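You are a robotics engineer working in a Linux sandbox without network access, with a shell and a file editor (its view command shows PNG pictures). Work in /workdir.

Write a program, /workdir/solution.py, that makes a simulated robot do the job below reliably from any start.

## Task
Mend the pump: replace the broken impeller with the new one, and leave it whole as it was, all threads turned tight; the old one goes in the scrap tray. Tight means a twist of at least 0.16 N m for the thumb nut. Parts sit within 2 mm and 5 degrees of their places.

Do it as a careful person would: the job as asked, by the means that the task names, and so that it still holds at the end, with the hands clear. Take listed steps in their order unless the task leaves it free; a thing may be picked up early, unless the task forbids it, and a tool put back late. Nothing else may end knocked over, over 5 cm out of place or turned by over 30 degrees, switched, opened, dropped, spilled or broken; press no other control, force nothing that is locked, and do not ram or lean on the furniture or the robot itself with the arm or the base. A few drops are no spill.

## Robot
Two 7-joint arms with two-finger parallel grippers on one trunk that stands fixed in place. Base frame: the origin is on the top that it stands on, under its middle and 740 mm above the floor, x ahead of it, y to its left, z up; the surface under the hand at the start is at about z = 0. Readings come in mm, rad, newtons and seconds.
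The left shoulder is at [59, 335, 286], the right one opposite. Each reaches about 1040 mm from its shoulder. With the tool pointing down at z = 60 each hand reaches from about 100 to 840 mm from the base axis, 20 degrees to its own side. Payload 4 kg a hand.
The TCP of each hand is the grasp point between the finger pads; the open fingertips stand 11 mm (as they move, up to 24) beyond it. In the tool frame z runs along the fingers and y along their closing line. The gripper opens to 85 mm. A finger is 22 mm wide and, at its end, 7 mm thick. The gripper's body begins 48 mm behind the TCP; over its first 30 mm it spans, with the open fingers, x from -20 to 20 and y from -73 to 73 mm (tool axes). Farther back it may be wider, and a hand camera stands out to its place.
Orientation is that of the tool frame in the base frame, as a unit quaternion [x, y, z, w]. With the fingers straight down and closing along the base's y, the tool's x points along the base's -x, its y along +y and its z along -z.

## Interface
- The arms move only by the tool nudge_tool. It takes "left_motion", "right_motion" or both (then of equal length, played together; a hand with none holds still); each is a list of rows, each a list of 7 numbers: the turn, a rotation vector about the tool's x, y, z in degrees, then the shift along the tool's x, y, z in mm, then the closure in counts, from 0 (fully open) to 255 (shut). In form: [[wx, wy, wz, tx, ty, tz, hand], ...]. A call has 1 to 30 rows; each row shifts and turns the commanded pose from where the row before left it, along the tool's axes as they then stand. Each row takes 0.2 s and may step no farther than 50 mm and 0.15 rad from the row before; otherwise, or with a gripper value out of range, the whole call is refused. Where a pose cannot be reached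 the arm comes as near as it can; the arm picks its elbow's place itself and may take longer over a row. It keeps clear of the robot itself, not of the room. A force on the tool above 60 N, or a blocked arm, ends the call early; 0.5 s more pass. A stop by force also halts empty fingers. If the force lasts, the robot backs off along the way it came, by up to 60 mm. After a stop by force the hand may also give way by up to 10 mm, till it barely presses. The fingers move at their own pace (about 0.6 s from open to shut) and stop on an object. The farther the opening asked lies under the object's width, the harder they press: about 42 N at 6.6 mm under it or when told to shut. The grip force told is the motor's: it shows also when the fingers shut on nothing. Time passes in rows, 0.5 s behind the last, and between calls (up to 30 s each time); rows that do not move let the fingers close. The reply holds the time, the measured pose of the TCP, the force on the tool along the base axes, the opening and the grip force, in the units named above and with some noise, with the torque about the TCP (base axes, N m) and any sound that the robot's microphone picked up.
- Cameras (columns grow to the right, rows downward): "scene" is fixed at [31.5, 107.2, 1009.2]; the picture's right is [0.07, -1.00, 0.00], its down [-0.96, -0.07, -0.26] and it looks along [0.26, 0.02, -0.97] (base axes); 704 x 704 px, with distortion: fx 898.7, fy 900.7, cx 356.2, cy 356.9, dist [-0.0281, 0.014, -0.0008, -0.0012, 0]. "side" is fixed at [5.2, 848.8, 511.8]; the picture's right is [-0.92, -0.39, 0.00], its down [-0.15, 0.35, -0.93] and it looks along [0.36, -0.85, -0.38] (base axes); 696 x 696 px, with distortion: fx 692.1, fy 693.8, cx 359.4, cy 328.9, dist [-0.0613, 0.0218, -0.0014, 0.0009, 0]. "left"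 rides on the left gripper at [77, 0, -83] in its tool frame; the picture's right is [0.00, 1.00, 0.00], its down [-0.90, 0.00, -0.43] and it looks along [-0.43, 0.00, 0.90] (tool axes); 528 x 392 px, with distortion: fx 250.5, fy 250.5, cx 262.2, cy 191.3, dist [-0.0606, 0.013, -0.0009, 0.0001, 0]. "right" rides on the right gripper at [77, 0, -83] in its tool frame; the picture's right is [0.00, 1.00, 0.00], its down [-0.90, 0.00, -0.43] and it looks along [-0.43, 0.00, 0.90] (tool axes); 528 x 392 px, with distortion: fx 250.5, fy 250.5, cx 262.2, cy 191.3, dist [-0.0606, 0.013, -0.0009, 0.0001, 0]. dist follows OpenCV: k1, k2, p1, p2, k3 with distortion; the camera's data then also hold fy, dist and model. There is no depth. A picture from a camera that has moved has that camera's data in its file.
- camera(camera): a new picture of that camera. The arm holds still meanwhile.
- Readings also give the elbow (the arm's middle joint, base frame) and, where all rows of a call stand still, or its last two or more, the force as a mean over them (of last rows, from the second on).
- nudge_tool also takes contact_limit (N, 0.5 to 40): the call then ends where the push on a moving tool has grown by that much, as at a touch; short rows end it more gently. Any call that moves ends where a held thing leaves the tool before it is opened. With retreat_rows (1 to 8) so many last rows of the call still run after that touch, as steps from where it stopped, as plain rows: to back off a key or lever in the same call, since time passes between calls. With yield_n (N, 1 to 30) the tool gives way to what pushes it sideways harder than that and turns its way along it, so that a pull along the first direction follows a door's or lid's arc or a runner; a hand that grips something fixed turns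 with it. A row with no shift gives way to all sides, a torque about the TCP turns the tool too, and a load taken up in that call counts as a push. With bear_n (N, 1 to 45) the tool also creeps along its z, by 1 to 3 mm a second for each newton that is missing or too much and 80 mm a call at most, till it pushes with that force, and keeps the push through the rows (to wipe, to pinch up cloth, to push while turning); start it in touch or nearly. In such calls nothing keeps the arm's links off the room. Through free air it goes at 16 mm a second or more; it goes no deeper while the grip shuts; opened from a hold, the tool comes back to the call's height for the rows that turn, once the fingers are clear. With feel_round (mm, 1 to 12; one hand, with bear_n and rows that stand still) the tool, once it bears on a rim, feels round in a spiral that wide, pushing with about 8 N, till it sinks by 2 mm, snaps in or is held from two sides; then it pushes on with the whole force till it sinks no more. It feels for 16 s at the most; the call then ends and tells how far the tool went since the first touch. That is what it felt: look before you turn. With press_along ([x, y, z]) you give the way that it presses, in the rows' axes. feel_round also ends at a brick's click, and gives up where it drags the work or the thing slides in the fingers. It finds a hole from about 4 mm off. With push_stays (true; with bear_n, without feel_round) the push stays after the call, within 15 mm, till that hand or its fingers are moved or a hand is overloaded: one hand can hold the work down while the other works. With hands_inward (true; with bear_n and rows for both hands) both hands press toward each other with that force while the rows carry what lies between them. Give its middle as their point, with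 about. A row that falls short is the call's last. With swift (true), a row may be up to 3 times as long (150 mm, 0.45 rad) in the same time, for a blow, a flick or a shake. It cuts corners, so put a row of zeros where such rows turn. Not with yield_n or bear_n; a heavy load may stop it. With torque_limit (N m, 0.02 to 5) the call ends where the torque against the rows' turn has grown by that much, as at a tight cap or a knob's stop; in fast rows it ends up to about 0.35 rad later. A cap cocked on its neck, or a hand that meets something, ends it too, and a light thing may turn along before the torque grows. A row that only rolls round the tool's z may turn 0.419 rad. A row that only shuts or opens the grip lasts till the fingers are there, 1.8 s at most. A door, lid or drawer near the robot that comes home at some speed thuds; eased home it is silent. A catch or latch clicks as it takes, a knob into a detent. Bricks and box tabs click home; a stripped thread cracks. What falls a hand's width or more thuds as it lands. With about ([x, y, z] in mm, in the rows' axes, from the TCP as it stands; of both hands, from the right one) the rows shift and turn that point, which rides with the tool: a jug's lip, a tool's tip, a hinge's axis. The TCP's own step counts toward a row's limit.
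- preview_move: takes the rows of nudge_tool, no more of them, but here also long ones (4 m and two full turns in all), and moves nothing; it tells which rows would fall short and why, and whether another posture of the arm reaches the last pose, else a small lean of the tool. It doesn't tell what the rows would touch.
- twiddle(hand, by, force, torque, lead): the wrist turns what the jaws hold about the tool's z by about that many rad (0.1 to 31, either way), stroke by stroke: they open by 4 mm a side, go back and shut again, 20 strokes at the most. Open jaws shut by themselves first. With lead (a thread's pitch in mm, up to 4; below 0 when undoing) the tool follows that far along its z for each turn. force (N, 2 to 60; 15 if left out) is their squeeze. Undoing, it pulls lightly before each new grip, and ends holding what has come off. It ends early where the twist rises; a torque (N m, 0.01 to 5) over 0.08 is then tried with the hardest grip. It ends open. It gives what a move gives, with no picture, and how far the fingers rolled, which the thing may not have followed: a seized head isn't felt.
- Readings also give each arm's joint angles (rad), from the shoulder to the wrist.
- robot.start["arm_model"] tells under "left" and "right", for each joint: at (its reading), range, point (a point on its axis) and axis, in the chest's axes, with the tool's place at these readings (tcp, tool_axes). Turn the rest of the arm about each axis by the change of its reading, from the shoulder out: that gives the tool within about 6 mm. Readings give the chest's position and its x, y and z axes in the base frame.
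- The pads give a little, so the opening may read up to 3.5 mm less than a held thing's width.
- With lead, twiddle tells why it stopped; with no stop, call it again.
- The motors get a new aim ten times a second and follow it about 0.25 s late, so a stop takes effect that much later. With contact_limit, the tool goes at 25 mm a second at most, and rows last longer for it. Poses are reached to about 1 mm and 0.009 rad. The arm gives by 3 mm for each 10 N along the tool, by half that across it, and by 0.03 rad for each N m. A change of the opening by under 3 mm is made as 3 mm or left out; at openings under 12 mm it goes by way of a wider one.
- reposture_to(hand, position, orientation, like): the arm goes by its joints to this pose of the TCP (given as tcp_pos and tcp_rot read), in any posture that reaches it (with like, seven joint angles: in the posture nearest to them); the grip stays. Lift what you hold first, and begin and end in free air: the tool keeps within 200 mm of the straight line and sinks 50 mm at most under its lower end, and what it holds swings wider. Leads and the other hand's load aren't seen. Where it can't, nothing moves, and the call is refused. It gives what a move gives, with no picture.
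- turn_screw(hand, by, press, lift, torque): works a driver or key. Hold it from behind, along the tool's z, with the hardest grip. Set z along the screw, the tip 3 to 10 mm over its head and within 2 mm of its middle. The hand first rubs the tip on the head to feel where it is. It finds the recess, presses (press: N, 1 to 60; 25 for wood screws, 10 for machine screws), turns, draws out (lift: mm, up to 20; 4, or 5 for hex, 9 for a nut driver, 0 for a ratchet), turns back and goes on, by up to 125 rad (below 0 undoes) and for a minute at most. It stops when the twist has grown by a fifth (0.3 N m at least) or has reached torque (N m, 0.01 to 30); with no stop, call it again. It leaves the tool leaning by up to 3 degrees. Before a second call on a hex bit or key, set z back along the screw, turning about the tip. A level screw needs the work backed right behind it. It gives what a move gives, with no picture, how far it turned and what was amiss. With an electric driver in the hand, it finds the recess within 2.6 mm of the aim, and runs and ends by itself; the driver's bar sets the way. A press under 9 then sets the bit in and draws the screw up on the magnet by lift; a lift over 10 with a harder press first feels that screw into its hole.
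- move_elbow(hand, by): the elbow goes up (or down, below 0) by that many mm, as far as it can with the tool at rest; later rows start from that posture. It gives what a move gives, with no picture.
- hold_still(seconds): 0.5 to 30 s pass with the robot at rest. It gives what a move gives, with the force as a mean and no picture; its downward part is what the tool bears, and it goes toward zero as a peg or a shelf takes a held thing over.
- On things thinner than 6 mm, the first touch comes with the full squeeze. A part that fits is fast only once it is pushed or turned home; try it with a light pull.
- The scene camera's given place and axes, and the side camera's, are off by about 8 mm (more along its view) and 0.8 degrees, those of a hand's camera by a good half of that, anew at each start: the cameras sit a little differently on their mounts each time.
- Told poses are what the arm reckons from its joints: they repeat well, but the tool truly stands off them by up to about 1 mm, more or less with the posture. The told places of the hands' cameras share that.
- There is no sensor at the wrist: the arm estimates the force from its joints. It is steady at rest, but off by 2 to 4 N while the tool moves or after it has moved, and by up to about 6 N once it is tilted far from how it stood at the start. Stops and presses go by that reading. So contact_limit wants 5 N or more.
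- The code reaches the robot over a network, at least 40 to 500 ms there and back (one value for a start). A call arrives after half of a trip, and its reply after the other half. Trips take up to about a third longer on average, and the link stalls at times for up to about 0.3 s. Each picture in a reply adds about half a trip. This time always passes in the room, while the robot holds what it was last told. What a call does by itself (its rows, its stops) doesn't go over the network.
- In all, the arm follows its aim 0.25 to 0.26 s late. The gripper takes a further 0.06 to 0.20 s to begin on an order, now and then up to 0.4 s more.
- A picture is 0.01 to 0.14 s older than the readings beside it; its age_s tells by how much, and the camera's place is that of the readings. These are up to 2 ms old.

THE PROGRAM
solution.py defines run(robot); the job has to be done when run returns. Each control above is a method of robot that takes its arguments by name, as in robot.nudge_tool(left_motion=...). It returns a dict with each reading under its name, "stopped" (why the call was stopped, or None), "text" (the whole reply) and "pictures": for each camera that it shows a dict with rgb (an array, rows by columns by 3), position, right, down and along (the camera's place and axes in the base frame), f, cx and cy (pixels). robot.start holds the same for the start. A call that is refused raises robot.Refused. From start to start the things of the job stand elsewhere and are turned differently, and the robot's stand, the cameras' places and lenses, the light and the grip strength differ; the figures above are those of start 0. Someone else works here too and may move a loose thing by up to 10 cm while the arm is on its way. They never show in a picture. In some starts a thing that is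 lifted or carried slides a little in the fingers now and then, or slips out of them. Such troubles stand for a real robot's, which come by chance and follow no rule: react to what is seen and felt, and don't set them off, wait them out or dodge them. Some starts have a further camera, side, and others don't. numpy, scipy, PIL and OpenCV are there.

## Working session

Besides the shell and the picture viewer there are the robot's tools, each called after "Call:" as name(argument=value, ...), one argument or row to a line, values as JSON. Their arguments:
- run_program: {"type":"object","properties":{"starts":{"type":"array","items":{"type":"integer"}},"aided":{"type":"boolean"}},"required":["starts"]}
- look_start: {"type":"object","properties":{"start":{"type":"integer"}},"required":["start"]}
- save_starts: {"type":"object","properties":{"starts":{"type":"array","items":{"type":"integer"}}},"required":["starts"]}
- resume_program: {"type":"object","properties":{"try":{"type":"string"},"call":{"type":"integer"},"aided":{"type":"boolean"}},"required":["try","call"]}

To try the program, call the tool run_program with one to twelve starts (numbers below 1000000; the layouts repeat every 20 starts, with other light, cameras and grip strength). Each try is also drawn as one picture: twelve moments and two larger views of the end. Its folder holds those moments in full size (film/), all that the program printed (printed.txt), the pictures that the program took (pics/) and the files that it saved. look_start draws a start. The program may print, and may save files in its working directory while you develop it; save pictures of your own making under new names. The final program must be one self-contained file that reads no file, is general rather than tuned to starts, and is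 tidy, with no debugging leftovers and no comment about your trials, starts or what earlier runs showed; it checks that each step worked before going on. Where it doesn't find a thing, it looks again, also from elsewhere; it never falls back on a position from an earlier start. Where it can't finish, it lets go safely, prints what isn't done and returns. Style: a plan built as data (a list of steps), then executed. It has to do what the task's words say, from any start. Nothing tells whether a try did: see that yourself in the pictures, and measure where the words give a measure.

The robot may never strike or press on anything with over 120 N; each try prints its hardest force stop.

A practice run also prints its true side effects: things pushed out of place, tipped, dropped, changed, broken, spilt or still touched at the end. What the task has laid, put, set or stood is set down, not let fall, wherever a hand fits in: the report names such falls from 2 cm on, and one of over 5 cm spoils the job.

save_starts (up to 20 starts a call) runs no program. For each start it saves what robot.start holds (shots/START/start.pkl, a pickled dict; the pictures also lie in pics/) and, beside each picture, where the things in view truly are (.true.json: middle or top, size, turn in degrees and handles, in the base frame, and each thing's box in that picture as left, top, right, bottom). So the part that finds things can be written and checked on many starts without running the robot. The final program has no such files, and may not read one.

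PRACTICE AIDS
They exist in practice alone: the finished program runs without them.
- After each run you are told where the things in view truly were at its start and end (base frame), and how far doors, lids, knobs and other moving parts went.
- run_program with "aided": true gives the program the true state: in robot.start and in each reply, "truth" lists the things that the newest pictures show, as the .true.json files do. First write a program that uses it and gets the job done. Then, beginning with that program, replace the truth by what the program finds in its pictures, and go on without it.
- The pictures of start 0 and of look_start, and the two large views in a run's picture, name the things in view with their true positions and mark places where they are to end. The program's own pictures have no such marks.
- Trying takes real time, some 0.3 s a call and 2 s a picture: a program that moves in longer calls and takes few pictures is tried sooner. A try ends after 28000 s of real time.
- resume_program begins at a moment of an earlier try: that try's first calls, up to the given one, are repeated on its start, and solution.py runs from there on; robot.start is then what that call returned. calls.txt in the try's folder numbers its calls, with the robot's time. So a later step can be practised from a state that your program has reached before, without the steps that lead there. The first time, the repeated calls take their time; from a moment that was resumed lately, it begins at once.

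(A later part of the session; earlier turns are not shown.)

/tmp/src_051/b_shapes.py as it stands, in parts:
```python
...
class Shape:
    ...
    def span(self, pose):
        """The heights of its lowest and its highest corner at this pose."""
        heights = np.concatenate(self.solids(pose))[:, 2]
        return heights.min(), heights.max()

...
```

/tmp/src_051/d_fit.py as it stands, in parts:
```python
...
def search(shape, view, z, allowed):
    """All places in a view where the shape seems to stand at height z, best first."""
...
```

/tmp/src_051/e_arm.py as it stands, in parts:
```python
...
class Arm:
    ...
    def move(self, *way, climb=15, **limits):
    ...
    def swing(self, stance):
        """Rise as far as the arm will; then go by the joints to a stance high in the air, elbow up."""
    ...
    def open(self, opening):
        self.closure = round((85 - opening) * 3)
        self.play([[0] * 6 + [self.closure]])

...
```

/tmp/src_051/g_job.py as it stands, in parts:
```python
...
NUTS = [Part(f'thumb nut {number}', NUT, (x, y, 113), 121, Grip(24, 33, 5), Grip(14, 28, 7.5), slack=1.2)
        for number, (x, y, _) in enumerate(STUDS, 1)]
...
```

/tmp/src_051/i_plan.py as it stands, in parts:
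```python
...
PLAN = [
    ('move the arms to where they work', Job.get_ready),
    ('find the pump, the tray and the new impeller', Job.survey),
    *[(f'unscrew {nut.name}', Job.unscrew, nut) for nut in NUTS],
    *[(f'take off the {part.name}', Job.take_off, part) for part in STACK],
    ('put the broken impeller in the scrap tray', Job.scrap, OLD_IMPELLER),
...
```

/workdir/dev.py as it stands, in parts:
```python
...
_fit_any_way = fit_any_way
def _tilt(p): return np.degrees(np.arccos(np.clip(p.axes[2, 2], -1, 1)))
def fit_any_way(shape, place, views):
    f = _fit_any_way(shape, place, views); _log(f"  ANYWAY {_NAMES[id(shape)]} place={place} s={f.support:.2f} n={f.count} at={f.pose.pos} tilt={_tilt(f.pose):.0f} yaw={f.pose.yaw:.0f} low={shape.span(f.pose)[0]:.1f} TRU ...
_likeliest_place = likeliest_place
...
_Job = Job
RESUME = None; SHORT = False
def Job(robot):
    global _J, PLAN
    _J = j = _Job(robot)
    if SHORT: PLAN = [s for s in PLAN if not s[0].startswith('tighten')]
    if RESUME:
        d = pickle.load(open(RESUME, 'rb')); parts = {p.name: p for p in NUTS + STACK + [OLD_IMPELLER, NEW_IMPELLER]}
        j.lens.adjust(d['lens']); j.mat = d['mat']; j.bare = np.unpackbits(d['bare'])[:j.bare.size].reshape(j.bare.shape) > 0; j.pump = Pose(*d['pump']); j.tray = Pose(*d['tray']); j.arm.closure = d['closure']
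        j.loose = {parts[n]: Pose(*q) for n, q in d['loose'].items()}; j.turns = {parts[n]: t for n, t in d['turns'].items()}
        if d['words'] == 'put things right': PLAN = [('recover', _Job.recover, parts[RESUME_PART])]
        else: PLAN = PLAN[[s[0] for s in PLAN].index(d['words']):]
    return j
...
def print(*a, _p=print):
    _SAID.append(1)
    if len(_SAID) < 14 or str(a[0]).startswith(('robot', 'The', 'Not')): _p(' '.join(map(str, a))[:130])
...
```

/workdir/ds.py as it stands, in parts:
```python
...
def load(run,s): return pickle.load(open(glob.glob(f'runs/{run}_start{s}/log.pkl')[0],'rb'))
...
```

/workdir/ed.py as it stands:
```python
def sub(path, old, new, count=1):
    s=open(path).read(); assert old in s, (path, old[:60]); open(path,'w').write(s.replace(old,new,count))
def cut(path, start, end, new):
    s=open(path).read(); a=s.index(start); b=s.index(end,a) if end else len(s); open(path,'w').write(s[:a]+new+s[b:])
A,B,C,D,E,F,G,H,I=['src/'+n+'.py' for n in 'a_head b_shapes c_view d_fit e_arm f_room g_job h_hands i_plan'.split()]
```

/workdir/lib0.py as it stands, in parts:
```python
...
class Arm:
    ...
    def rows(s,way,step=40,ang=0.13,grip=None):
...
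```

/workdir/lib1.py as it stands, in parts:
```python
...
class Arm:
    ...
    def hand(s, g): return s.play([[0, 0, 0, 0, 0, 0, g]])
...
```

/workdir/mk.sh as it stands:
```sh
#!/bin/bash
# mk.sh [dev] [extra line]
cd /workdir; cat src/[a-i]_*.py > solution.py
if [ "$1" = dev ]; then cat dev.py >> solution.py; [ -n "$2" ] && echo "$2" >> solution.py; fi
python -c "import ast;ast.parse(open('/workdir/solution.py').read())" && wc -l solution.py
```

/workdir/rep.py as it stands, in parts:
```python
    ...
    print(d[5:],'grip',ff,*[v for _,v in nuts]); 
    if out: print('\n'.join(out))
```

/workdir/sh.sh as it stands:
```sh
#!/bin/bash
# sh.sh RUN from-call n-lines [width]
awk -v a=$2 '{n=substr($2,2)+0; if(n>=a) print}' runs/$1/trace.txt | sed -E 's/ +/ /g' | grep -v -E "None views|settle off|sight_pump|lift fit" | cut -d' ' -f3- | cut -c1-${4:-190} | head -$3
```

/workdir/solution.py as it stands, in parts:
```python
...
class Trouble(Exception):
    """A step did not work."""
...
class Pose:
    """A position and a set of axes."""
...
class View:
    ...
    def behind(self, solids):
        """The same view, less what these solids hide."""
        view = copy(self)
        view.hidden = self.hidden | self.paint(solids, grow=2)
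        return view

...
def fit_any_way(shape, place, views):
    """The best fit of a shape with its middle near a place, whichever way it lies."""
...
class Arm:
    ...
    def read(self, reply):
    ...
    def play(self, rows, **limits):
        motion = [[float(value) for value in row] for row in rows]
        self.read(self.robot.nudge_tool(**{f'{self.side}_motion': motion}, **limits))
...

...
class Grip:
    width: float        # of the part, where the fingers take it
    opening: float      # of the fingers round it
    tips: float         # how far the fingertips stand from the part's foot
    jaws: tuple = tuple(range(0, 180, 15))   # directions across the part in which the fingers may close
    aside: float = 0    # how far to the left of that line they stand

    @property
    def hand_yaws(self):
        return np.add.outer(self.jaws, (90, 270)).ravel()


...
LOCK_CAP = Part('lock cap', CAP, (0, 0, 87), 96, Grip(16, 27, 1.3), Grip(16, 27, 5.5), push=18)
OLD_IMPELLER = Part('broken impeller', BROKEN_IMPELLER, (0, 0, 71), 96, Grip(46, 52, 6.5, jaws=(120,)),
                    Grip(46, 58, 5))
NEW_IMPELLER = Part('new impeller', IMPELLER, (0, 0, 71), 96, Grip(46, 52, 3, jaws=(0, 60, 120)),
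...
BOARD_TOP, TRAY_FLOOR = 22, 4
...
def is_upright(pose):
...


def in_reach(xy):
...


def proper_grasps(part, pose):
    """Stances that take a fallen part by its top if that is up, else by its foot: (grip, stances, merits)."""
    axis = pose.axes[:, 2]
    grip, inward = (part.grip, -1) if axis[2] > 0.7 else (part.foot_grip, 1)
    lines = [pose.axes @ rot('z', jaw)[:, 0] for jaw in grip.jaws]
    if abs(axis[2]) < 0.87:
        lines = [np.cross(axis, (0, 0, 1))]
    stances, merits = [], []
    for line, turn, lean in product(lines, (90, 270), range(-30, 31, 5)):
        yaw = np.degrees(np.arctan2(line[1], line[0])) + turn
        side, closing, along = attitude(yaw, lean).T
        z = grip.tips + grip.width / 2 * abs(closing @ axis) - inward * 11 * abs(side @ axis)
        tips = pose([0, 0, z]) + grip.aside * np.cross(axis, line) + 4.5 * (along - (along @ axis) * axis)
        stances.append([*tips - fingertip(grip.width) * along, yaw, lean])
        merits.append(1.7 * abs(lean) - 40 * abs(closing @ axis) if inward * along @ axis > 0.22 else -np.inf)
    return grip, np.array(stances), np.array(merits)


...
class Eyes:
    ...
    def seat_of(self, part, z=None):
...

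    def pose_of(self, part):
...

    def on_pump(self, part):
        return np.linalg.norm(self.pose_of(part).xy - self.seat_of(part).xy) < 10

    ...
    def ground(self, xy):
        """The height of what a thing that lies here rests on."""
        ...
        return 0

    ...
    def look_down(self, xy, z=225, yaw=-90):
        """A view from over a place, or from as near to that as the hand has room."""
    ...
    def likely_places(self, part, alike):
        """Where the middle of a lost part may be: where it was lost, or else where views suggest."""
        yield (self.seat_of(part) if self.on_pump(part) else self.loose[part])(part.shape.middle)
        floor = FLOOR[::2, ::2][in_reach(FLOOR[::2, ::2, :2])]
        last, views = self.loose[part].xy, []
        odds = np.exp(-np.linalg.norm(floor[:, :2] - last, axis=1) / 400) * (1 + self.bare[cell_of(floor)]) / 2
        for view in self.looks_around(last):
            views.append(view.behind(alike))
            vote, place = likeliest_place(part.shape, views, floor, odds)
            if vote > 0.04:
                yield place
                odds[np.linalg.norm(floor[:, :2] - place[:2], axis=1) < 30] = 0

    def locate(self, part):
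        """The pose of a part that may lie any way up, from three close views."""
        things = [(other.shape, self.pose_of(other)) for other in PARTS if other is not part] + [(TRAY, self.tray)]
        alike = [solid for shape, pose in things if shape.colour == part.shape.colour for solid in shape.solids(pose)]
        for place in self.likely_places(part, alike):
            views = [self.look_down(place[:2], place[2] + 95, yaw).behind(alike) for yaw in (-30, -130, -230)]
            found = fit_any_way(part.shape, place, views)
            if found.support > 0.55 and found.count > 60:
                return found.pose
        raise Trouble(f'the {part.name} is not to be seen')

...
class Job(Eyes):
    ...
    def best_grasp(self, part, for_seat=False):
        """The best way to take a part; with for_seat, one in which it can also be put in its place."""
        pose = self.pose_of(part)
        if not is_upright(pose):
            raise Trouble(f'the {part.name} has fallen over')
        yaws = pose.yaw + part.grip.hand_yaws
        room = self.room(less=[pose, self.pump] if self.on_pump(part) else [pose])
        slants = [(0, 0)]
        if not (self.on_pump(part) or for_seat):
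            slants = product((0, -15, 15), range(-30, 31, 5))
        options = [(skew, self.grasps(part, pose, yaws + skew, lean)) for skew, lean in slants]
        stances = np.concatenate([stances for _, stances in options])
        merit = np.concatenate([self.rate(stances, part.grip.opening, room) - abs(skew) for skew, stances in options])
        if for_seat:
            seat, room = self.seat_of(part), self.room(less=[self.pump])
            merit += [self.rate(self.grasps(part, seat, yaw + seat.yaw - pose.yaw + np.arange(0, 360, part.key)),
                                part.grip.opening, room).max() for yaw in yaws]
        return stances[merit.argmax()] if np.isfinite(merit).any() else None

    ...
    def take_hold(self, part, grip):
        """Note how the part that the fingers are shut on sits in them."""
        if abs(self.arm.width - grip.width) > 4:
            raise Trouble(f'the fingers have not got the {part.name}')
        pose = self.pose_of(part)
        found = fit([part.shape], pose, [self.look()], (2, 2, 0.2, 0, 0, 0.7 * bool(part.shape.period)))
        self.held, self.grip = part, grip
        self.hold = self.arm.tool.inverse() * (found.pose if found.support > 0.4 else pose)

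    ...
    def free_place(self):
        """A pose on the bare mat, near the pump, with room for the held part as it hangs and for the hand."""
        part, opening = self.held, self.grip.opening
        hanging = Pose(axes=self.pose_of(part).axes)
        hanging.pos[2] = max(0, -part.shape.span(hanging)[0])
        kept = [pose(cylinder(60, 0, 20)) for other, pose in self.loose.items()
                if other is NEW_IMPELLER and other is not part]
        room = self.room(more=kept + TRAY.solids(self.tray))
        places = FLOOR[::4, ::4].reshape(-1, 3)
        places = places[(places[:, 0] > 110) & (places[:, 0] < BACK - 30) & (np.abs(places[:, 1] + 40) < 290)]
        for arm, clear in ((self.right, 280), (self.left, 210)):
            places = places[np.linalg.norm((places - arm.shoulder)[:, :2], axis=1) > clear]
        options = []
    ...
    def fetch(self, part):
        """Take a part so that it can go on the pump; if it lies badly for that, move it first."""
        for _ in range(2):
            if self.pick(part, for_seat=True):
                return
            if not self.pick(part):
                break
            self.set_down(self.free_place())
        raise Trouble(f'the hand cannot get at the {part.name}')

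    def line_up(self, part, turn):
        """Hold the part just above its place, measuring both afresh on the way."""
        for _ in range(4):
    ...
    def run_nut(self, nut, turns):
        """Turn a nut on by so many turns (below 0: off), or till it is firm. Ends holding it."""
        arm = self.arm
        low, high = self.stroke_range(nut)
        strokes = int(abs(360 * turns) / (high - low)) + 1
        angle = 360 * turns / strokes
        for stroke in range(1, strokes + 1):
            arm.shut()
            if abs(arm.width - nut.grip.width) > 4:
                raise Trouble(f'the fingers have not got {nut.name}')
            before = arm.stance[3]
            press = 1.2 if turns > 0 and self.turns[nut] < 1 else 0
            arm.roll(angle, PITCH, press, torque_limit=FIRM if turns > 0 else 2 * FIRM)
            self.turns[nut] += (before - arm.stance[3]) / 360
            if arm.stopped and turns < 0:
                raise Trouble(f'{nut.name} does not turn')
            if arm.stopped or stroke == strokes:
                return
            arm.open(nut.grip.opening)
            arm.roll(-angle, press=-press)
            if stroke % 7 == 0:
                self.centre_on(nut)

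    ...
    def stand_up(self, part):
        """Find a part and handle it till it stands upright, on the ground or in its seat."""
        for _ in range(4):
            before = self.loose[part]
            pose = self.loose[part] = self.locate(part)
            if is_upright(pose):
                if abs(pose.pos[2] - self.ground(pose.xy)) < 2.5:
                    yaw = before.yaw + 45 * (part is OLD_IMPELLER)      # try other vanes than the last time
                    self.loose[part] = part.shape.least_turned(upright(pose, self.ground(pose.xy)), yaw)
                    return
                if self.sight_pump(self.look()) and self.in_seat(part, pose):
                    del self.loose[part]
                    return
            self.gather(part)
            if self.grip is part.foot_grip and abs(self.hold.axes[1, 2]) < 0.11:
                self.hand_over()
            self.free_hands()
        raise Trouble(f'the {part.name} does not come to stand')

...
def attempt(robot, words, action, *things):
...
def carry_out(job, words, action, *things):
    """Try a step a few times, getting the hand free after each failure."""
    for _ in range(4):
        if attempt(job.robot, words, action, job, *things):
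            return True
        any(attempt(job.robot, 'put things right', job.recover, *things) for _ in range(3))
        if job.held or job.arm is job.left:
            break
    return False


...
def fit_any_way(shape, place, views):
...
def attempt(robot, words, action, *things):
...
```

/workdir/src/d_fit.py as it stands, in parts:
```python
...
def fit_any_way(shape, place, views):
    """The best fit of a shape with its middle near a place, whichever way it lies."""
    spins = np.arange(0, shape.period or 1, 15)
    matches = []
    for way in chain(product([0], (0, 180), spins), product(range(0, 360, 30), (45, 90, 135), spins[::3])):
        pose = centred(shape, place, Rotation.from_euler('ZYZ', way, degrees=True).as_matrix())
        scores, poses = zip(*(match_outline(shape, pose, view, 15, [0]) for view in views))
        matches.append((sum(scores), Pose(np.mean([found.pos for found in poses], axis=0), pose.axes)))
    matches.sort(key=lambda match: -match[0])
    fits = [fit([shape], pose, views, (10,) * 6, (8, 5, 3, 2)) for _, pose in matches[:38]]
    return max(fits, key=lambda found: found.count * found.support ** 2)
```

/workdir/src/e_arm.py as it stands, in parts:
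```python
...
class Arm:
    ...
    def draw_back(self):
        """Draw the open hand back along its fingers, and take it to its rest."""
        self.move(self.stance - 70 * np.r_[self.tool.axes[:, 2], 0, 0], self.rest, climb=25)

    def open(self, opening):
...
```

```bash
cd /workdir; echo 226; ./sh.sh 051_start226 872 32 215; echo; echo 225; ./sh.sh 051_start225 353 22 200; echo 227; grep -E "ANYWAY" runs/051_start227/trace.txt | sed -E 's/ +/ /g' | cut -d' ' -f3- | cut -c1-170 | head -20
```

```text
226
#872 ** TROUBLE the fingers are empty [play < move < travel < line_up < guide_in < screw_on]
#872 == put things right
#876 SWING right by free_hands
#882 ANYWAY thumb nut place=[120.6 120.4 14.7] s=0.93 n=200 at=[120.1 121.9 0.5] tilt=1 yaw=-153 low=0.4 TRUE [([361.0, -169.0, 11.0], 64), ([121.0, 121.0, 11.0], 0), ([120.0, -4.0, 124.0], 0)]
#882 == screw on thumb nut 2
#884 sight thumb nut s=0.88 n=60 at=[119.9 122. 0. ] d=[-0.2 0.1 0. ] err=[-1.1 1. ] dyaw=153 z=0 tilt=0
#887 sight thumb nut s=0.93 n=92 at=[119.7 121.7 0. ] d=[-0.1 -0.3 0. ] err=[-1.3 0.7] dyaw=153 z=0 tilt=0
#894 take_hold thumb nut s=0.97 n=68 at=[119.6 121.4 0. ] yaw=-179.8 d=[-0.1 -0.3 0. ] err=[-1.4 0.4] dyaw=153 z=0 tilt=0
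#894 HOLD thumb nut 2 hold=[ 1. -0.1 28.7] w=23.6 ff=38.0 stance=[120.2 120.8 28.8 -59.5 0.3] q=[ 1.3 0.7 -0.2 1.8 0.2 0.6 0.5]
#897 check_hold z=152.2 hold=[ 1. -0.1 28.7] s=0.52 err=[-0.3 0. ] dyaw=153 z=152 tilt=1
#899 check_hold z=130.4 hold=[ 1. -0.1 28.7] s=0.73 err=[-0. 0.7] dyaw=153 z=131 tilt=1
#902 lower short=4.7 off=[-0.3 -0.5] F=[-1.9 -1. 1.9]
#903 check_hold z=118.9 hold=[ 1. -0.1 28.7] s=0.71 err=[-1.2 0.7] dyaw=153 z=119 tilt=0
#952 above_seat thumb nut 2 0.6 s=0.94 err=[-0.8 0.7] dyaw=86 z=113 tilt=0
#952 == screw on thumb nut 1
#954 sight thumb nut NONE err=[102.5 -79.3] dyaw=-4 z=113 tilt=0
#970 ** TROUBLE the thumb nut 1 is not to be seen [seek < new < sight < reach_for < pick < fetch < screw_on]
#970 == put things right
#973 SWING right by free_hands
#979 ANYWAY thumb nut place=[300.5 -39.3 14.7] s=0.00 n=0 at=[293. -48.6 14.7] tilt=90 yaw=63 low=3.1 TRUE [([361.0, -169.0, 11.0], 64), ([198.0, 40.0, 124.0], 0), ([121.0, -4.0, 124.0], 0)]
#983 vote 0.191 [ 360. -165. 14.] views=2
#989 ANYWAY thumb nut place=[ 360. -165. 14.] s=0.94 n=176 at=[ 362.9 -158.5 6.3] tilt=66 yaw=-92 low=-0.8 TRUE [([361.0, -169.0, 11.0], 64), ([198.0, 40.0, 124.0], 0), ([121.0, -4.0, 124.0], 0)]
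#999 take_hold thumb nut s=0.55 n=42 at=[ 364. -159.1 6.2] yaw=-91.8 d=[ 1.1 -0.6 -0. ] err=[3. 9.9] dyaw=96 z=-7 tilt=64
#999 HOLD thumb nut 1 hold=[13.9 0.2 20.4] w=23.2 ff=38.2 stance=[ 360.2 -172.4 26.7 -104.9 0.2] q=[ 0.6 0.6 0.2 2.2 -0.3 0.3 1.1]
#1004 lower short=4.2 off=[-0. 0.5] F=[-4.8 -4.1 2.5]
#1009 SWING right by free_hands
#1015 ANYWAY thumb nut place=[294.1 -62.3 12.1] s=0.88 n=166 at=[290.9 -49.8 6. ] tilt=65 yaw=-54 low=-0.7 TRUE [([293.0, -60.0, 11.0], 64), ([198.0, 40.0, 124.0], 0), ([121.0, -4.0, 124.0], 0)]
#1023 take_hold thumb nut s=0.58 n=33 at=[290.5 -49.9 5.9] yaw=-54.1 d=[-0.4 -0.1 -0. ] err=[-3.5 10.1] dyaw=104 z=-7 tilt=64
#1023 HOLD thumb nut 1 hold=[14.2 -0.1 20.7] w=23.2 ff=37.8 stance=[294.2 -63.6 26.6 -75. 0. ] q=[ 0.8 0.6 -0.1 2.2 0.1 0.4 0.9]
#1028 lower short=4.5 off=[-0. 0.3] F=[-4.2 -1.9 2.4]
#1033 SWING right by free_hands
#1039 ANYWAY thumb nut place=[293.3 -62.6 12.5] s=0.88 n=167 at=[290.8 -49.8 5.9] tilt=65 yaw=-96 low=-0.8 TRUE [([293.0, -60.0, 11.0], 64), ([198.0, 40.0, 124.0], 0), ([121.0, -4.0, 124.0], 0)]

225
#353 ** TROUBLE the fingers are empty [play < move < travel < scrap]
#353 == put things right
#357 SWING right by free_hands
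#363 ANYWAY broken impeller place=[242.8 145.6 5.1] s=0.77 n=245 at=[244.3 144.9 4. ] tilt=0 yaw=-2 low=3.8 TRUE [([245.0, 145.0, 12.0], 0)]
#363 == put the broken impeller in the scrap tray
#368 sight broken impeller s=0.95 n=92 at=[244.3 144.6 4. ] d=[-0. -0.3 -0. ] err=[-0.7 -0.4] dyaw=46 z=4 tilt=0
#371 sight broken impeller s=0.55 n=70 at=[245.6 144.7 4. ] d=[1.3 0.1 0. ] err=[ 0.6 -0.3] dyaw=46 z=4 tilt=0
#376 ** TROUBLE the fingers have not got the broken impeller [take_hold < new < pick < scrap]
#376 == put things right
#380 SWING right by free_hands
#386 ANYWAY broken impeller place=[245.6 144.7 5.1] s=0.74 n=233 at=[244.3 140. 4.7] tilt=0 yaw=-2 low=4.5 TRUE [([245.0, 140.0, 12.0], 0)]
#386 == put the broken impeller in the scrap tray
#390 sight broken impeller s=0.81 n=78 at=[244.5 140.2 4. ] d=[ 0.1 0.2 -0. ] err=[-0.5 0.2] dyaw=97 z=4 tilt=0
#393 sight broken impeller s=0.77 n=98 at=[244. 139.7 4. ] d=[-0.5 -0.6 0. ] err=[-1. -0.3] dyaw=97 z=4 tilt=0
#397 ** TROUBLE the fingers have not got the broken impeller [take_hold < new < pick < scrap]
#397 == put things right
#401 SWING right by free_hands
#407 ANYWAY broken impeller place=[244. 139.7 5.1] s=0.68 n=216 at=[248.7 143.6 4.4] tilt=0 yaw=-8 low=4.2 TRUE [([249.0, 144.0, 12.0], 0)]
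#407 == put the broken impeller in the scrap tray
#407 == put on the new impeller
#411 sight new impeller s=0.98 n=115 at=[363.7 152.9 0. ] d=[ 0.1 0.3 -0. ] err=[-0.3 -0.1] dyaw=0 z=0 tilt=0
#414 sight new impeller s=0.95 n=160 at=[363.7 152.7 0. ] d=[-0. -0.2 0. ] err=[-0.3 -0.3] dyaw=0 z=0 tilt=0
227
#262 ANYWAY clamp ring place=[153.4 55.2 2.4] s=0.06 n=42 at=[142.7 41.4 -1.2] tilt=143 yaw=16 low=-39.5 TRUE [([186.0, 2.0, 87.0], 59)]
#272 ANYWAY clamp ring place=[190. 0. 56.] s=0.15 n=71 at=[185.1 -7.1 66.7] tilt=96 yaw=-175 low=8.2 TRUE [([186.0, 2.0, 87.0], 59)]
#280 ANYWAY clamp ring place=[100. 295. 68.] s=0.40 n=106 at=[109.2 316.8 70. ] tilt=87 yaw=-66 low=23.2 TRUE [([186.0, 2.0, 87.0], 59)]
#288 ANYWAY clamp ring place=[160. -10. 74.] s=0.36 n=168 at=[177.2 -24.2 77.9] tilt=42 yaw=-3 low=40.4 TRUE [([186.0, 2.0, 87.0], 59)]
#296 ANYWAY clamp ring place=[100. 265. 80.] s=0.35 n=90 at=[113.6 285. 80.5] tilt=92 yaw=-85 low=22.9 TRUE [([186.0, 2.0, 87.0], 59)]
#304 ANYWAY clamp ring place=[ 250. -310. 68.] s=0.11 n=71 at=[ 258.8 -331.1 51.5] tilt=89 yaw=-150 low=-6.9 TRUE [([186.0, 2.0, 87.0], 59)]
#314 ANYWAY clamp ring place=[ 90. -290. 44.] s=0.27 n=166 at=[ 105.1 -315. 45. ] tilt=90 yaw=-90 low=-10.4 TRUE [([186.0, 2.0, 87.0], 59)]
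#322 ANYWAY clamp ring place=[ 270. -345. 8.] s=0.16 n=81 at=[ 265.6 -338.3 14.1] tilt=83 yaw=109 low=-22.2 TRUE [([186.0, 2.0, 87.0], 59)]
#331 ANYWAY clamp ring place=[153.4 55.2 2.4] s=0.06 n=43 at=[151.5 41.5 -8.2] tilt=51 yaw=117 low=-41.3 TRUE [([186.0, 2.0, 87.0], 59)]
#341 ANYWAY clamp ring place=[185. 0. 62.] s=0.20 n=101 at=[179.4 -17.7 65.7] tilt=135 yaw=-117 low=21.9 TRUE [([186.0, 2.0, 87.0], 59)]
#349 ANYWAY clamp ring place=[ 95. 295. 56.] s=0.40 n=103 at=[107.9 303.2 55.9] tilt=91 yaw=-87 low=-1.5 TRUE [([186.0, 2.0, 87.0], 59)]
#357 ANYWAY clamp ring place=[155. -15. 92.] s=0.20 n=110 at=[171.8 -17.8 95.9] tilt=51 yaw=128 low=67.5 TRUE [([186.0, 2.0, 87.0], 59)]
#367 ANYWAY clamp ring place=[100. 265. 80.] s=0.20 n=137 at=[ 96.8 252.4 81.7] tilt=91 yaw=-147 low=22.2 TRUE [([186.0, 2.0, 87.0], 59)]
#375 ANYWAY clamp ring place=[ 250. -310. 68.] s=0.11 n=57 at=[ 254.2 -313.3 56.9] tilt=86 yaw=6 low=1.5 TRUE [([186.0, 2.0, 87.0], 59)]
#383 ANYWAY clamp ring place=[ 85. -290. 44.] s=0.34 n=106 at=[ 101.6 -321.8 37.1] tilt=91 yaw=-91 low=-18.3 TRUE [([186.0, 2.0, 87.0], 59)]
#391 ANYWAY clamp ring place=[ 275. -345. 8.] s=0.14 n=109 at=[ 269.3 -343.6 20.9] tilt=53 yaw=124 low=-11.2 TRUE [([186.0, 2.0, 87.0], 59)]
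#400 ANYWAY clamp ring place=[153.4 55.2 2.4] s=0.06 n=33 at=[155.7 39.6 0.5] tilt=110 yaw=-136 low=-56.5 TRUE [([186.0, 2.0, 87.0], 59)]
#410 ANYWAY clamp ring place=[185. 5. 74.] s=0.66 n=394 at=[183.9 -12.5 92. ] tilt=58 yaw=157 low=42.0 TRUE [([186.0, 2.0, 87.0], 59)]
#419 ANYWAY clamp ring place=[183.8 -10.5 93.3] s=0.75 n=392 at=[183.9 -12.6 92.1] tilt=59 yaw=158 low=41.7 TRUE [([186.0, 2.0, 87.0], 59)]
#428 ANYWAY clamp ring place=[183.8 -10.5 93.3] s=0.76 n=397 at=[183.9 -12.4 91.9] tilt=59 yaw=158 low=41.6 TRUE [([186.0, 2.0, 87.0], 59)]
```

```bash
cd /workdir; sed -n '374,377p;395,398p' runs/051_start225/calls.txt | cut -c1-260; ls runs/051_start225 | head -8; grep -E "above_seat clamp" runs/04[08]_start*/trace.txt | awk '{print $7,$8}' | sort | uniq -c | sort -k3 | awk '{printf "%s/%s ", $2,$3}'; echo; python - <<'E'
import pickle
m=pickle.load(open('runs/051_start225/meta.pkl','rb'))
print([(x['n'],x['width']) for x in m if 365<x['n']<410])
E
```

```text
374 812.0 s nudge_tool
375 812.9 s nudge_tool
376 814.9 s nudge_tool
377 816.5 s nudge_tool
395 860.3 s nudge_tool
396 861.1 s nudge_tool
397 863.3 s nudge_tool
398 864.7 s nudge_tool
calls.txt
film
film.png
meta.pkl
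pics
printed.txt
solution.py
state_0000.pkl
-0.0/s=0.55 -0.2/s=0.56 -0.1/s=0.57 0.1/s=0.57 -0.1/s=0.58 -0.6/s=0.58 -0.3/s=0.59 -0.2/s=0.61 0.3/s=0.61 0.4/s=0.61 0.1/s=0.61 -0.2/s=0.62 0.1/s=0.62 0.0/s=0.63 0.1/s=0.64 -0.1/s=0.65 0.3/s=0.66 -0.7/s=0.67 -0.3/s=0.74 -0.0/s=0.76 
[(368, 52.2), (371, 52.2), (382, 40.0), (384, 40.0), (386, 40.0), (390, 52.2), (393, 52.2), (403, 29.6), (405, 29.6), (407, 29.6)]
```

```bash
cd /workdir; grep -E "#(37[0-9]|39[0-9]) " runs/051_start225/trace.txt | head -3 | cut -c1-100;  grep -E "#(41[0-9]) " runs/051_start227/trace.txt | head -3 | cut -c1-100; cat lib1.py | head -60
```

```text
  809.9 #371      sight broken impeller s=0.55 n=70 at=[245.6 144.7   4. ] d=[1.3 0.1 0. ] err=[ 0.6
  816.5 #376  ** TROUBLE the fingers have not got the broken impeller [take_hold < new < pick < scra
  816.5 #376  == put things right
 1056.9 #410    ANYWAY clamp ring place=[185.   5.  74.] s=0.66 n=394 at=[183.9 -12.5  92. ] tilt=58
 1056.9 #410  ** TROUBLE the hand cannot get at the clamp ring [gather < stand_up < recover]
 1056.9 #410  == take off the clamp ring
import numpy as np, cv2, json, time, pickle
from scipy.spatial.transform import Rotation
np.set_printoptions(precision=2,suppress=True,linewidth=160)
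def rot(axis, deg): return Rotation.from_euler(axis, deg, degrees=True).as_matrix()
def attitude(yaw, lean=0.0): return rot('z', yaw) @ rot('y', -lean) @ np.diag([-1., 1., -1.])
def counts(w): return int(round((85 - w) * 3))
def reach(w): return 10.8 + 0.925 * (np.sqrt(57.15 ** 2 - (37.6 - (85 - w) / 2) ** 2) - 43.04)
class Arm:
    def __init__(s, robot, side):
        s.robot, s.side = robot, side; s.read(robot.start); s.grip = 0 if s.width > 80 else 255; s.log=[]
    def read(s, o):
        h = s.side; s.o = o
        s.pos = np.array(o[h + '_tcp_pos'], float); s.axes = Rotation.from_quat(o[h + '_tcp_rot']).as_matrix()
        s.force = np.array(o[h + '_contact_force']); s.torque = np.array(o[h + '_torque']); s.width = o[h + '_grip_width']; s.ff = o[h + '_finger_force']; s.q = np.array(o[h + '_joint angles'])
        yaw, pitch, _ = Rotation.from_matrix(s.axes @ attitude(0).T).as_euler('ZYX', degrees=True)
        s.yaw, s.lean = (yaw + 270) % 360 - 270, -pitch
        return o
    def play(s, rows, **k):
        for i in range(0, len(rows), 30):
            part = [[float(v) for v in r] for r in rows[i:i + 30]]
            o = s.read(s.robot.nudge_tool(**{s.side + '_motion': part}, **k)); s.grip = part[-1][6]
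            if o['stopped']: print('STOP', o['stopped']); break
        return o
    def move(s, *way, step=40, grip=None, **k):
        p, R = s.pos.copy(), s.axes.copy(); rows = []; a = np.r_[s.pos, s.yaw, s.lean]
        g = s.grip if grip is None else grip
        for w in way:
            b = a.copy(); b[:len(w)] = w
            n = int(max(1, np.ceil(np.linalg.norm(b[:3] - a[:3]) / step), np.ceil(np.hypot(*(b - a)[3:]) / 7.8)))
            for i in range(1, n + 1):
                c = a + (b - a) * i / n
                d = np.round(R.T @ (c[:3] - p), 1); t = np.round(Rotation.from_matrix(R.T @ attitude(*c[3:])).as_rotvec(degrees=True), 1)
                rows.append([*t, *d, g]); p = p + R @ d; R = R @ Rotation.from_rotvec(t, degrees=True).as_matrix()
            a = b
        return s.play(rows, **k)
    def hand(s, g): return s.play([[0, 0, 0, 0, 0, 0, g]])
    def cam(s, tag, name=None):
        o = s.robot.camera(camera=name or s.side); s.truth = o.get('truth'); pic = o['pictures'][name or s.side]
        s.log.append(dict(tag=tag, pic=dict(pic), pos=s.pos.copy(), axes=s.axes.copy(), yaw=s.yaw, lean=s.lean, width=s.width, q=s.q, truth=s.truth, clock=s.o['clock']))
        return pic
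    def show(s, tag=''):
        extra = [l for l in s.o['text'].split('\n') if not l.startswith(('left', 'right', 'chest', 'clock', 'stopped'))]
        print(f"{tag:10s} t={s.o['clock']:.1f} p={s.pos} yaw={s.yaw:.1f} lean={s.lean:.1f} F={s.force} w={s.width} ff={s.ff} q={s.q} {extra or ''}")
```

```bash
cd /workdir; python - <<'E'
import glob,re,numpy as np
seen=set();rows=[]
for f in glob.glob('runs/*/trace.txt'):
    for l in open(f):
        m=re.search(r'ANYWAY (.*?) place=\[(.*?)\] s=(\S+) n=(\d+) at=\[(.*?)\] tilt=(\S+) yaw=\S+ low=(\S+) TRUE (.*)',l)
        if not m: continue
        T=eval(m[8]); 
        if not T: continue
        at=np.array(m[5].split(),float); tilt=float(m[6])
        e,t=min((np.linalg.norm(at-np.array(c)),t) for c,t in T)
        lim={'pump housing':45,'coin trap':26,'clamp ring':22}.get(m[1],15)
        ok=e<lim and abs(t-tilt)<14
        k=(f,m[1],round(at[0]/12),round(at[1]/12),ok)
        s=float(m[3])
        if 0.38<s<0.66 or (s>=.66 and not ok):
            if k in seen: continue
            seen.add(k); rows.append((s,f[5:17],m[1],m[4],m[7],at.round().tolist(),tilt,ok,round(e),t))
for r in sorted(rows): print(*r)
E
```

```text
0.4 051_start227 clamp ring 103 -1.5 [108.0, 303.0, 56.0] 91.0 False 313 59
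0.4 051_start227 clamp ring 106 23.2 [109.0, 317.0, 70.0] 87.0 False 324 59
0.42 051_start223 clamp ring 126 -12.6 [104.0, -322.0, 46.0] 92.0 False 290 0
0.42 051_start223 clamp ring 128 -3.6 [107.0, -315.0, 55.0] 93.0 False 282 0
0.43 051_start224 clamp ring 369 -12.5 [283.0, 9.0, 19.0] 145.0 False 14 27
0.44 051_start224 clamp ring 228 6.2 [490.0, 102.0, 62.0] 89.0 False 225 27
0.48 033_start116 new impeller 186 -1.6 [316.0, -233.0, -1.0] 2.0 True 9 0
0.5 051_start229 broken impeller 165 24.0 [190.0, 68.0, 40.0] 178.0 True 8 180
0.53 051_start224 clamp ring 472 0.5 [282.0, 10.0, 19.0] 30.0 True 13 27
0.69 051_start220 pump housing 143 76.5 [64.0, 62.0, 120.0] 98.0 False 124 138
0.73 036_start116 coin trap 134 -5.8 [412.0, -136.0, 39.0] 165.0 False 20 180
0.74 034_start116 thumb nut 107 -1.5 [208.0, -302.0, 19.0] 123.0 False 14 90
```

```bash
cd /workdir; cat > e23.py <<'E'
from ed import *
# leeway
sub(G,"    aside: float = 0    # how far to the left of that line they stand\n",
      "    aside: float = 0    # how far to the left of that line they stand\n    leeway: float = 4   # by how much the width that they find may differ\n")
sub(G,"Grip(46, 52, 6.5, jaws=(120,)),\n                    Grip(46, 58, 5))","Grip(46, 52, 6.5, jaws=(120,), leeway=32),\n                    Grip(46, 58, 5))")
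sub(H,"        if abs(self.arm.width - grip.width) > 4:\n","        if abs(self.arm.width - grip.width) > grip.leeway:\n")
sub(H,"if abs(arm.width - nut.grip.width) > 4:","if abs(arm.width - nut.grip.width) > nut.grip.leeway:")
# top grip for parts that lie aslant
sub(G,"    grip, inward = (part.grip, -1) if axis[2] > 0.7 else (part.foot_grip, 1)\n",
      "    grip, inward, facing = (part.grip, -1, 0.78) if axis[2] > 0.33 else (part.foot_grip, 1, 0.22)\n")
sub(G,"if inward * along @ axis > 0.22 else","if inward * along @ axis > facing else")
sub(H,'''        """A pose on the bare mat, near the pump, with room for the held part as it hangs and for the hand."""
        part, opening = self.held, self.grip.opening
        hanging = Pose(axes=self.pose_of(part).axes)
''','''        """A pose on the bare mat, near the pump, with room for the held part and the hand.

        It is upright if the part is held by its top, and else as the part hangs.
        """
        part, opening = self.held, self.grip.opening
        hanging = Pose(yaw=self.pose_of(part).yaw) if self.grip is part.grip else Pose(axes=self.pose_of(part).axes)
''')
# looking for a lost part
sub(G,'''        """Where the middle of a lost part may be: where it was lost, or else where views suggest."""
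        yield (self.seat_of(part) if self.on_pump(part) else self.loose[part])(part.shape.middle)
''','''        """Where the middle of a lost part may be: in its seat, where it was lost, or where views suggest."""
        if self.on_pump(part, within=40):
            yield self.seat_of(part)(part.shape.middle)
        yield self.loose[part](part.shape.middle)
''')
sub(G,'''    def on_pump(self, part):
        return np.linalg.norm(self.pose_of(part).xy - self.seat_of(part).xy) < 10''','''    def on_pump(self, part, within=10):
        return np.linalg.norm(self.pose_of(part).xy - self.seat_of(part).xy) < within''')
sub(G,'''            views = [self.look_down(place[:2], place[2] + 95, yaw).behind(alike) for yaw in (-30, -130, -230)]
            found = fit_any_way(part.shape, place, views)
            if found.support > 0.55 and found.count > 60:
                return found.pose
''','''            for _ in range(2):
                hiding = [solid for solid in alike if solid[:, 2].max() > place[2] - 3]
                views = [self.look_down(place[:2], place[2] + 95, yaw).behind(hiding) for yaw in (-30, -130, -230)]
                found = fit_any_way(part.shape, place, views)
                aimed, place = place, found.pose(part.shape.middle)
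                if found.support < 0.33 or np.linalg.norm(place - aimed) < 15 or not in_reach(place[:2]):
                    break
            if found.support > 0.47 and found.count > 60:
                return found.pose
''')
sub(H,'''        if not is_upright(pose):
            raise Trouble(f'the {part.name} has fallen over')
''','''        if not is_upright(pose):
            return None
''')
sub(H,'''        """Find a part and handle it till it stands upright, on the ground or in its seat."""''','''        """Find a part and handle it till it stands upright: on the mat, in the tray or in its seat."""''')
sub(H,'''                if abs(pose.pos[2] - self.ground(pose.xy)) < 2.5:
''','''                if abs(pose.pos[2] - self.ground(pose.xy)) < 2.5 and self.ground(pose.xy) < BOARD_TOP:
''')
sub(I,'''        if job.held or job.arm is job.left:
            break''','''        if (job.held or job.arm is job.left) and not attempt(job.robot, 'free the hands', job.free_hands):
            break''')
E
python e23.py; python - <<'E'
s=open('/workdir/rep.py').read()
s=s.replace("    if out: print('\\n'.join(out))","    N=int(sys.argv[2]) if len(sys.argv)>2 else 10\n    out=[re.sub(r' place=\\[.*?\\]| yaw=\\S+| \\[play.*| L \\[.*','',o)[:150] for o in out]\n    if out: print('\\n'.join(out[:N])+(f'\\n  ... {len(out)-N} more' if len(out)>N else ''))")
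open('/workdir/rep.py','w').write(s)
E
./mk.sh; awk 'length>120' solution.py; grep -n "put things right" runs/051_start22[3679]/trace.txt | awk -F: '{print $1,$3}' | awk '{print $1,$3}' | sed 's/runs.051_//; s/.trace.txt//' | awk '{a[$1]=a[$1]" "$2} END{for(k in a)print k,a[k]}'
```

```text
1627 solution.py
start223  #248 #319 #393 #463 #535 #607 #679 #751 #824 #894 #964 #1034
start226  #84 #280 #299 #317 #453 #684 #708 #872 #970 #1082 #1181 #1279 #1380 #1487 #1586 #1689 #1791 #1894 #1995 #2099
start227  #252 #322 #391 #410 #419 #428 #437 #446 #455 #464 #473 #482
start229  #310 #336 #360 #437 #510 #582 #654 #726 #798 #870 #942 #1014 #1086 #1158 #1230
```

```bash
cd /workdir; python - <<'E'
from ed import *
sub(G,"hiding = [solid for solid in alike if solid[:, 2].max() > place[2] - 3]","hiding = [solid for solid in alike if part in NUTS or solid[:, 2].max() > place[2]]")
sub('dev.py',"if d['words'] == 'put things right': PLAN = [('recover', _Job.recover, parts[RESUME_PART])]","if d['words'] == 'put things right': PLAN = [('recover', _Job.recover, parts[RESUME_PART])] + [s for s in PLAN if s[0] in THEN]")
sub('dev.py',"RESUME = None; SHORT = False","RESUME = None; SHORT = False; THEN = ()")
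E
grep -E "DROP|== " runs/051_start229/trace.txt | sed -n '8,24p' | cut -c1-90; cat > rs.sh <<'E'
#!/bin/bash
# rs.sh RUN N PART "THEN steps"
./mk.sh dev "RESUME='/workdir/runs/$1/state_$(printf %04d $2).pkl'; RESUME_PART='$3'; THEN=[$4]"
echo call $(( $2 + $(awk -v a=$2 '/DROP/{n=substr($2,2)+0; if(n<a) c++} END{print c+0}' runs/$1/trace.txt) ))
E
chmod +x rs.sh; ./rs.sh 051_start223 248 'clamp ring' "'take off the clamp ring'"
```

```text
  673.0 #292  == take off the coin trap
  694.4 #309  DROP coin trap at [120.6  60.2 178.1]
  700.4 #310  == put things right
  727.6 #320  == take off the coin trap
  749.5 #335  DROP coin trap at [118.4  65.4 149.2]
  753.9 #336  == put things right
  781.5 #346  == take off the coin trap
  801.8 #359  DROP coin trap at [119.3  65.3 163.1]
  806.4 #360  == put things right
  833.8 #370  == take off the coin trap
  871.7 #395  == take off the lock cap
  908.0 #420  == put the broken impeller in the scrap tray
  928.1 #436  DROP broken impeller at [207.2  95.8 180.3]
  932.2 #437  == put things right
 1115.3 #510  == put things right
 1303.2 #582  == put things right
 1488.9 #654  == put the broken impeller in the scrap tray
1765 solution.py
call 249
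```

Call:
resume_program(
  try="051_start223",
  call=249,
  aided=true,
)

```text
start 223: the program ran to its end; ended at 818 s after 84 calls; force stops 1, the hardest at 60 N; side effects: none; picture: runs/052_start223/film.png
truly, at the start (base frame, mm): pump motor middle [274.0, -107.0, 61.0], turned -84.0 degrees; new impeller middle [424.0, -211.0, 8.0], turned 3.0 degrees; coin trap middle [274.0, -107.0, 86.0], turned -84.0 degrees; pump housing middle [276.0, -123.0, 97.0], turned -84.0 degrees; clamp ring middle [273.0, -95.0, 116.0], turned -84.0 degrees; lock cap middle [274.0, -107.0, 94.0], turned -84.0 degrees; thumb nut middle [321.0, -128.0, 123.0], turned -84.0 degrees; thumb nut middle [269.0, -56.0, 123.0], turned -84.0 degrees; thumb nut middle [233.0, -136.0, 123.0], turned -84.0 degrees; broken impeller middle [274.0, -107.0, 79.0], turned -84.0 degrees; scrap tray top [227.0, 66.0, 4.0], turned -83.0 degrees; pump leaflet middle [589.0, 140.0, 133.0], turned -90.0 degrees; wheel disc middle [290.0, -395.0, 16.0], turned 14.0 degrees; crown middle [415.0, 190.0, 9.0], turned -90.0 degrees; prize wheel leaflet middle [675.0, -187.0, 133.0], turned 0.0 degrees; wheel stand middle [531.0, -410.0, 50.0], turned 0.0 degrees
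truly, at the end (base frame, mm): pump motor middle [273.0, -107.0, 61.0], turned -84.0 degrees; new impeller middle [424.0, -211.0, 8.0], turned 3.0 degrees; pump housing middle [275.0, -123.0, 97.0], turned -84.0 degrees; clamp ring middle [407.0, 91.0, 8.0], turned -120.0 degrees; lock cap middle [273.0, -107.0, 94.0], turned -84.0 degrees; thumb nut middle [400.0, -60.0, 11.0], turned 58.0 degrees; thumb nut middle [341.0, 20.0, 11.0], turned 17.0 degrees; thumb nut middle [391.0, -10.0, 11.0], turned 58.0 degrees; broken impeller middle [273.0, -107.0, 79.0], turned -84.0 degrees; scrap tray top [227.0, 66.0, 4.0], turned -83.0 degrees; crown middle [415.0, 190.0, 9.0], turned -90.0 degrees; small tier middle [310.0, 195.0, 12.0], turned -90.0 degrees; pump leaflet middle [589.0, 140.0, 133.0], turned -90.0 degrees; scrap tray middle [227.0, 66.0, 11.0], turned -83.0 degrees; switch knob middle [220.0, 215.0, 9.0], turned -20.0 degrees; large tier middle [400.0, 310.0, 13.0], turned -90.0 degrees
689 Could not recover: the arm falls short
The pump is mended.
robot 818 s, real 97 s, cpu 16, calls 84, pictures 18
```

```bash
cd /workdir; ./sh.sh 052_start223 0 40 230; grep -E "#24[0-9] " runs/051_start223/trace.txt | cut -c1-250 | tail -6; sed -n '245,256p' runs/052_start223/calls.txt
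```

```text
#0 == recover
#4 SWING right by free_hands
#10 ANYWAY clamp ring place=[ 273. -107.1 111.4] s=0.77 n=569 at=[ 273.1 -107.3 114.4] tilt=180 yaw=156 low=99.7 TRUE [([272.0, -96.0, 117.0], 0)]
#19 take_hold clamp ring s=0.43 n=125 at=[ 272.8 -107.1 114.4] yaw=156.2 d=[-0.3 0.1 -0.1] err=[-0.4 0.4] dyaw=0 z=109 tilt=0
#19 HOLD clamp ring hold=[-6.6 -0. 7.2] w=74.1 ff=32.7 stance=[ 272.1 -100.5 121.6 -83.7 0.3] q=[ 0.6 0.3 -0.2 2.2 0.1 0.6 0.7]
#21 lifted=False
#21 housing_lifted s=0.00 n=0
#23 SWING right by hand_over
#24 check_hold z=403.1 hold=[-6.6 -0. 7.2] s=0.65 err=[-0.9 0.3] dyaw=-0 z=397 tilt=0
#34 HANDOVER left back: L [ 406.3 -112. 404.3 259.7 89.7] w=51.5 q=[ 0. 0.6 -0.4 1.9 -1.6 1.3 -0.7] F=[-0.7 1. -0.8] R [ 399.7 -149.8 409.9 -100.1 -89.9] q=[-0.2 0.4 0.3 2.2 -1.4 1.8 2.6] hold=[-6.6 -0. 7.2]
#35 !nudge_tool ['left hand out of reach, approached as far as the arm can: row 12 (row 12: joint 6 at its end (1 is at the shoulder); short by 12.0 mm and 0.07 rad)'] None rolled=None p=[ 399.7 -149.6 409.6] w=74.1 q=[-0.2 0.4 0.
#35 ** TROUBLE the arm falls short [move < draw_back < _draw_back < hand_over < stand_up < recover]
#35 == put things right
#38 SWING right by free_hands
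#45 !nudge_tool stopped in row 10 (right hand): the force on the tool passed its limit at 60 N (the readings are from after the stop); the commanded pose is now the measured one rolled=None p=[410.1 81. 294.1] w=85.3 q=[ 0.4 1. -1
#46 SWING right by free_hands
#52 ANYWAY clamp ring place=[399.4 80.5 7.9] s=1.00 n=929 at=[399.5 80.3 0.2] tilt=0 yaw=-0 low=1.5 TRUE [([405.0, 90.0, 8.0], 0)]
#52 == recover
#55 SWING right by free_hands
#61 ANYWAY clamp ring place=[399.5 80.3 2.4] s=1.00 n=952 at=[399.6 80.4 0.6] tilt=0 yaw=-0 low=1.9 TRUE [([405.0, 90.0, 8.0], 0)]
#61 == take off the clamp ring
#65 sight clamp ring s=1.00 n=295 at=[399.5 80.2 0. ] d=[-0.1 -0.2 0. ] err=[0.3 0.3] dyaw=-0 z=0 tilt=0
#68 sight clamp ring s=0.98 n=306 at=[399.4 80. 0. ] d=[-0.1 -0.2 0. ] err=[0.2 0.1] dyaw=-0 z=0 tilt=0
#73 take_hold clamp ring s=0.97 n=273 at=[399.7 80.9 0. ] yaw=119.7 d=[0.3 0.9 0. ] err=[-0.5 -0.1] dyaw=-0 z=0 tilt=0
#73 HOLD clamp ring hold=[ 0.6 -0.2 26.9] w=40.3 ff=32.6 stance=[399.9 80.2 26.9 -89.7 -0.2] q=[ 0.6 0.9 -0.5 1.5 0.5 0.8 0.3]
#76 check_hold z=65.6 hold=[ 0.6 -0.2 26.9] s=0.86 err=[-0.6 -0.2] dyaw=-0 z=65 tilt=0
#79 lower short=4.8 off=[0.2 0.2] F=[-0.1 -1.2 0.3]
#80 check_hold z=-0.2 hold=[ 0.6 -0.2 26.9] s=0.95 err=[-0. -0.7] dyaw=-0 z=0 tilt=0
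#84 sight clamp ring s=1.00 n=310 at=[400.5 81.1 0. ] d=[0.3 0.8 0. ] err=[-0.7 0.1] dyaw=-0 z=0 tilt=0
  617.8 #247        lift fit s=0.99 n=194 z=1.9 up=[-1.5  0.4]
  617.8 #247      lifted=False
  617.8 #247      housing_lifted s=0.14 n=18
  617.8 #247  DROP clamp ring at [292.7 -76.  177.3]
  621.3 #248  ** TROUBLE the fingers are empty [play < move < travel < set_down < take_off]
  621.3 #248  == put things right
245 615.5 s camera
246 617.8 s nudge_tool
247 618.0 s camera
248 620.1 s nudge_tool
249 621.3 s nudge_tool
250 622.6 s nudge_tool
251 623.4 s nudge_tool
252 626.1 s nudge_tool
253 628.7 s reposture_to
254 632.7 s nudge_tool
255 632.9 s camera
256 636.7 s nudge_tool
```

```bash
cd /workdir; cat > e24.py <<'E'
from ed import *
sub(D,'''def fit_any_way(shape, place, views):
    """The best fit of a shape with its middle near a place, whichever way it lies."""''','''def fit_any_way(shape, place, views, bed):
    """The best fit of a shape with its middle near a place, whichever way it lies above the height bed."""''')
sub(D,'''    return max(fits, key=lambda found: found.count * found.support ** 2)

''','''    return max(fits, key=lambda found: found.count * found.support ** 2 * (shape.span(found.pose)[0] > bed - 5))

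''')
sub(G,'''                found = fit_any_way(part.shape, place, views)
''','''                at_seat = np.linalg.norm(place - self.seat_of(part)(part.shape.middle)) < 15
                found = fit_any_way(part.shape, place, views, part.seat[2] if at_seat else 0)
''')
sub(E,'''        self.move(self.stance - 70 * np.r_[self.tool.axes[:, 2], 0, 0], self.rest, climb=25)
''','''        self.move(self.stance - 70 * np.r_[self.tool.axes[:, 2], 0, 0])
        try:
            self.move(self.rest, climb=25)
        except Trouble:
            self.swing(self.rest)
''')
sub('dev.py','''def fit_any_way(shape, place, views):
    f = _fit_any_way(shape, place, views);''','''def fit_any_way(shape, place, views, bed):
    f = _fit_any_way(shape, place, views, bed);''')
E
python e24.py; ./rs.sh 051_start223 248 'clamp ring' "'take off the clamp ring'"; awk 'length>120' src/*.py
```

```text
1770 solution.py
call 249
```

Call:
resume_program(
  try="051_start223",
  call=249,
  aided=true,
)

```text
start 223: the program ran to its end; ended at 681 s after 37 calls; force stops 0; side effects: none; picture: runs/053_start223/film.png
truly, at the start (base frame, mm): pump motor middle [274.0, -107.0, 61.0], turned -84.0 degrees; new impeller middle [424.0, -211.0, 8.0], turned 3.0 degrees; coin trap middle [274.0, -107.0, 86.0], turned -84.0 degrees; pump housing middle [276.0, -123.0, 97.0], turned -84.0 degrees; clamp ring middle [273.0, -95.0, 116.0], turned -84.0 degrees; lock cap middle [274.0, -107.0, 94.0], turned -84.0 degrees; thumb nut middle [321.0, -128.0, 123.0], turned -84.0 degrees; thumb nut middle [269.0, -56.0, 123.0], turned -84.0 degrees; thumb nut middle [233.0, -136.0, 123.0], turned -84.0 degrees; broken impeller middle [274.0, -107.0, 79.0], turned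 -84.0 degrees; scrap tray top [227.0, 66.0, 4.0], turned -83.0 degrees; pump leaflet middle [589.0, 140.0, 133.0], turned -90.0 degrees; wheel disc middle [290.0, -395.0, 16.0], turned 14.0 degrees; crown middle [415.0, 190.0, 9.0], turned -90.0 degrees; prize wheel leaflet middle [675.0, -187.0, 133.0], turned 0.0 degrees; wheel stand middle [531.0, -410.0, 50.0], turned 0.0 degrees
truly, at the end (base frame, mm): pump motor middle [273.0, -107.0, 61.0], turned -84.0 degrees; new impeller middle [424.0, -211.0, 8.0], turned 3.0 degrees; pump housing middle [275.0, -123.0, 97.0], turned -84.0 degrees; clamp ring middle [390.0, 105.0, 8.0], turned -24.0 degrees; lock cap middle [273.0, -107.0, 94.0], turned -84.0 degrees; thumb nut middle [400.0, -60.0, 11.0], turned 58.0 degrees; thumb nut middle [341.0, 20.0, 11.0], turned 17.0 degrees; thumb nut middle [391.0, -10.0, 11.0], turned 58.0 degrees; broken impeller middle [273.0, -107.0, 79.0], turned -84.0 degrees; scrap tray top [227.0, 66.0, 4.0], turned -83.0 degrees; crown middle [415.0, 190.0, 9.0], turned -90.0 degrees; small tier middle [310.0, 195.0, 12.0], turned -90.0 degrees; pump leaflet middle [589.0, 140.0, 133.0], turned -90.0 degrees; scrap tray middle [227.0, 66.0, 11.0], turned -83.0 degrees; large tier middle [400.0, 310.0, 13.0], turned -90.0 degrees; switch knob middle [220.0, 215.0, 9.0], turned -20.0 degrees
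The pump is mended.
robot 681 s, real 31 s, cpu 6, calls 37, pictures 12
```

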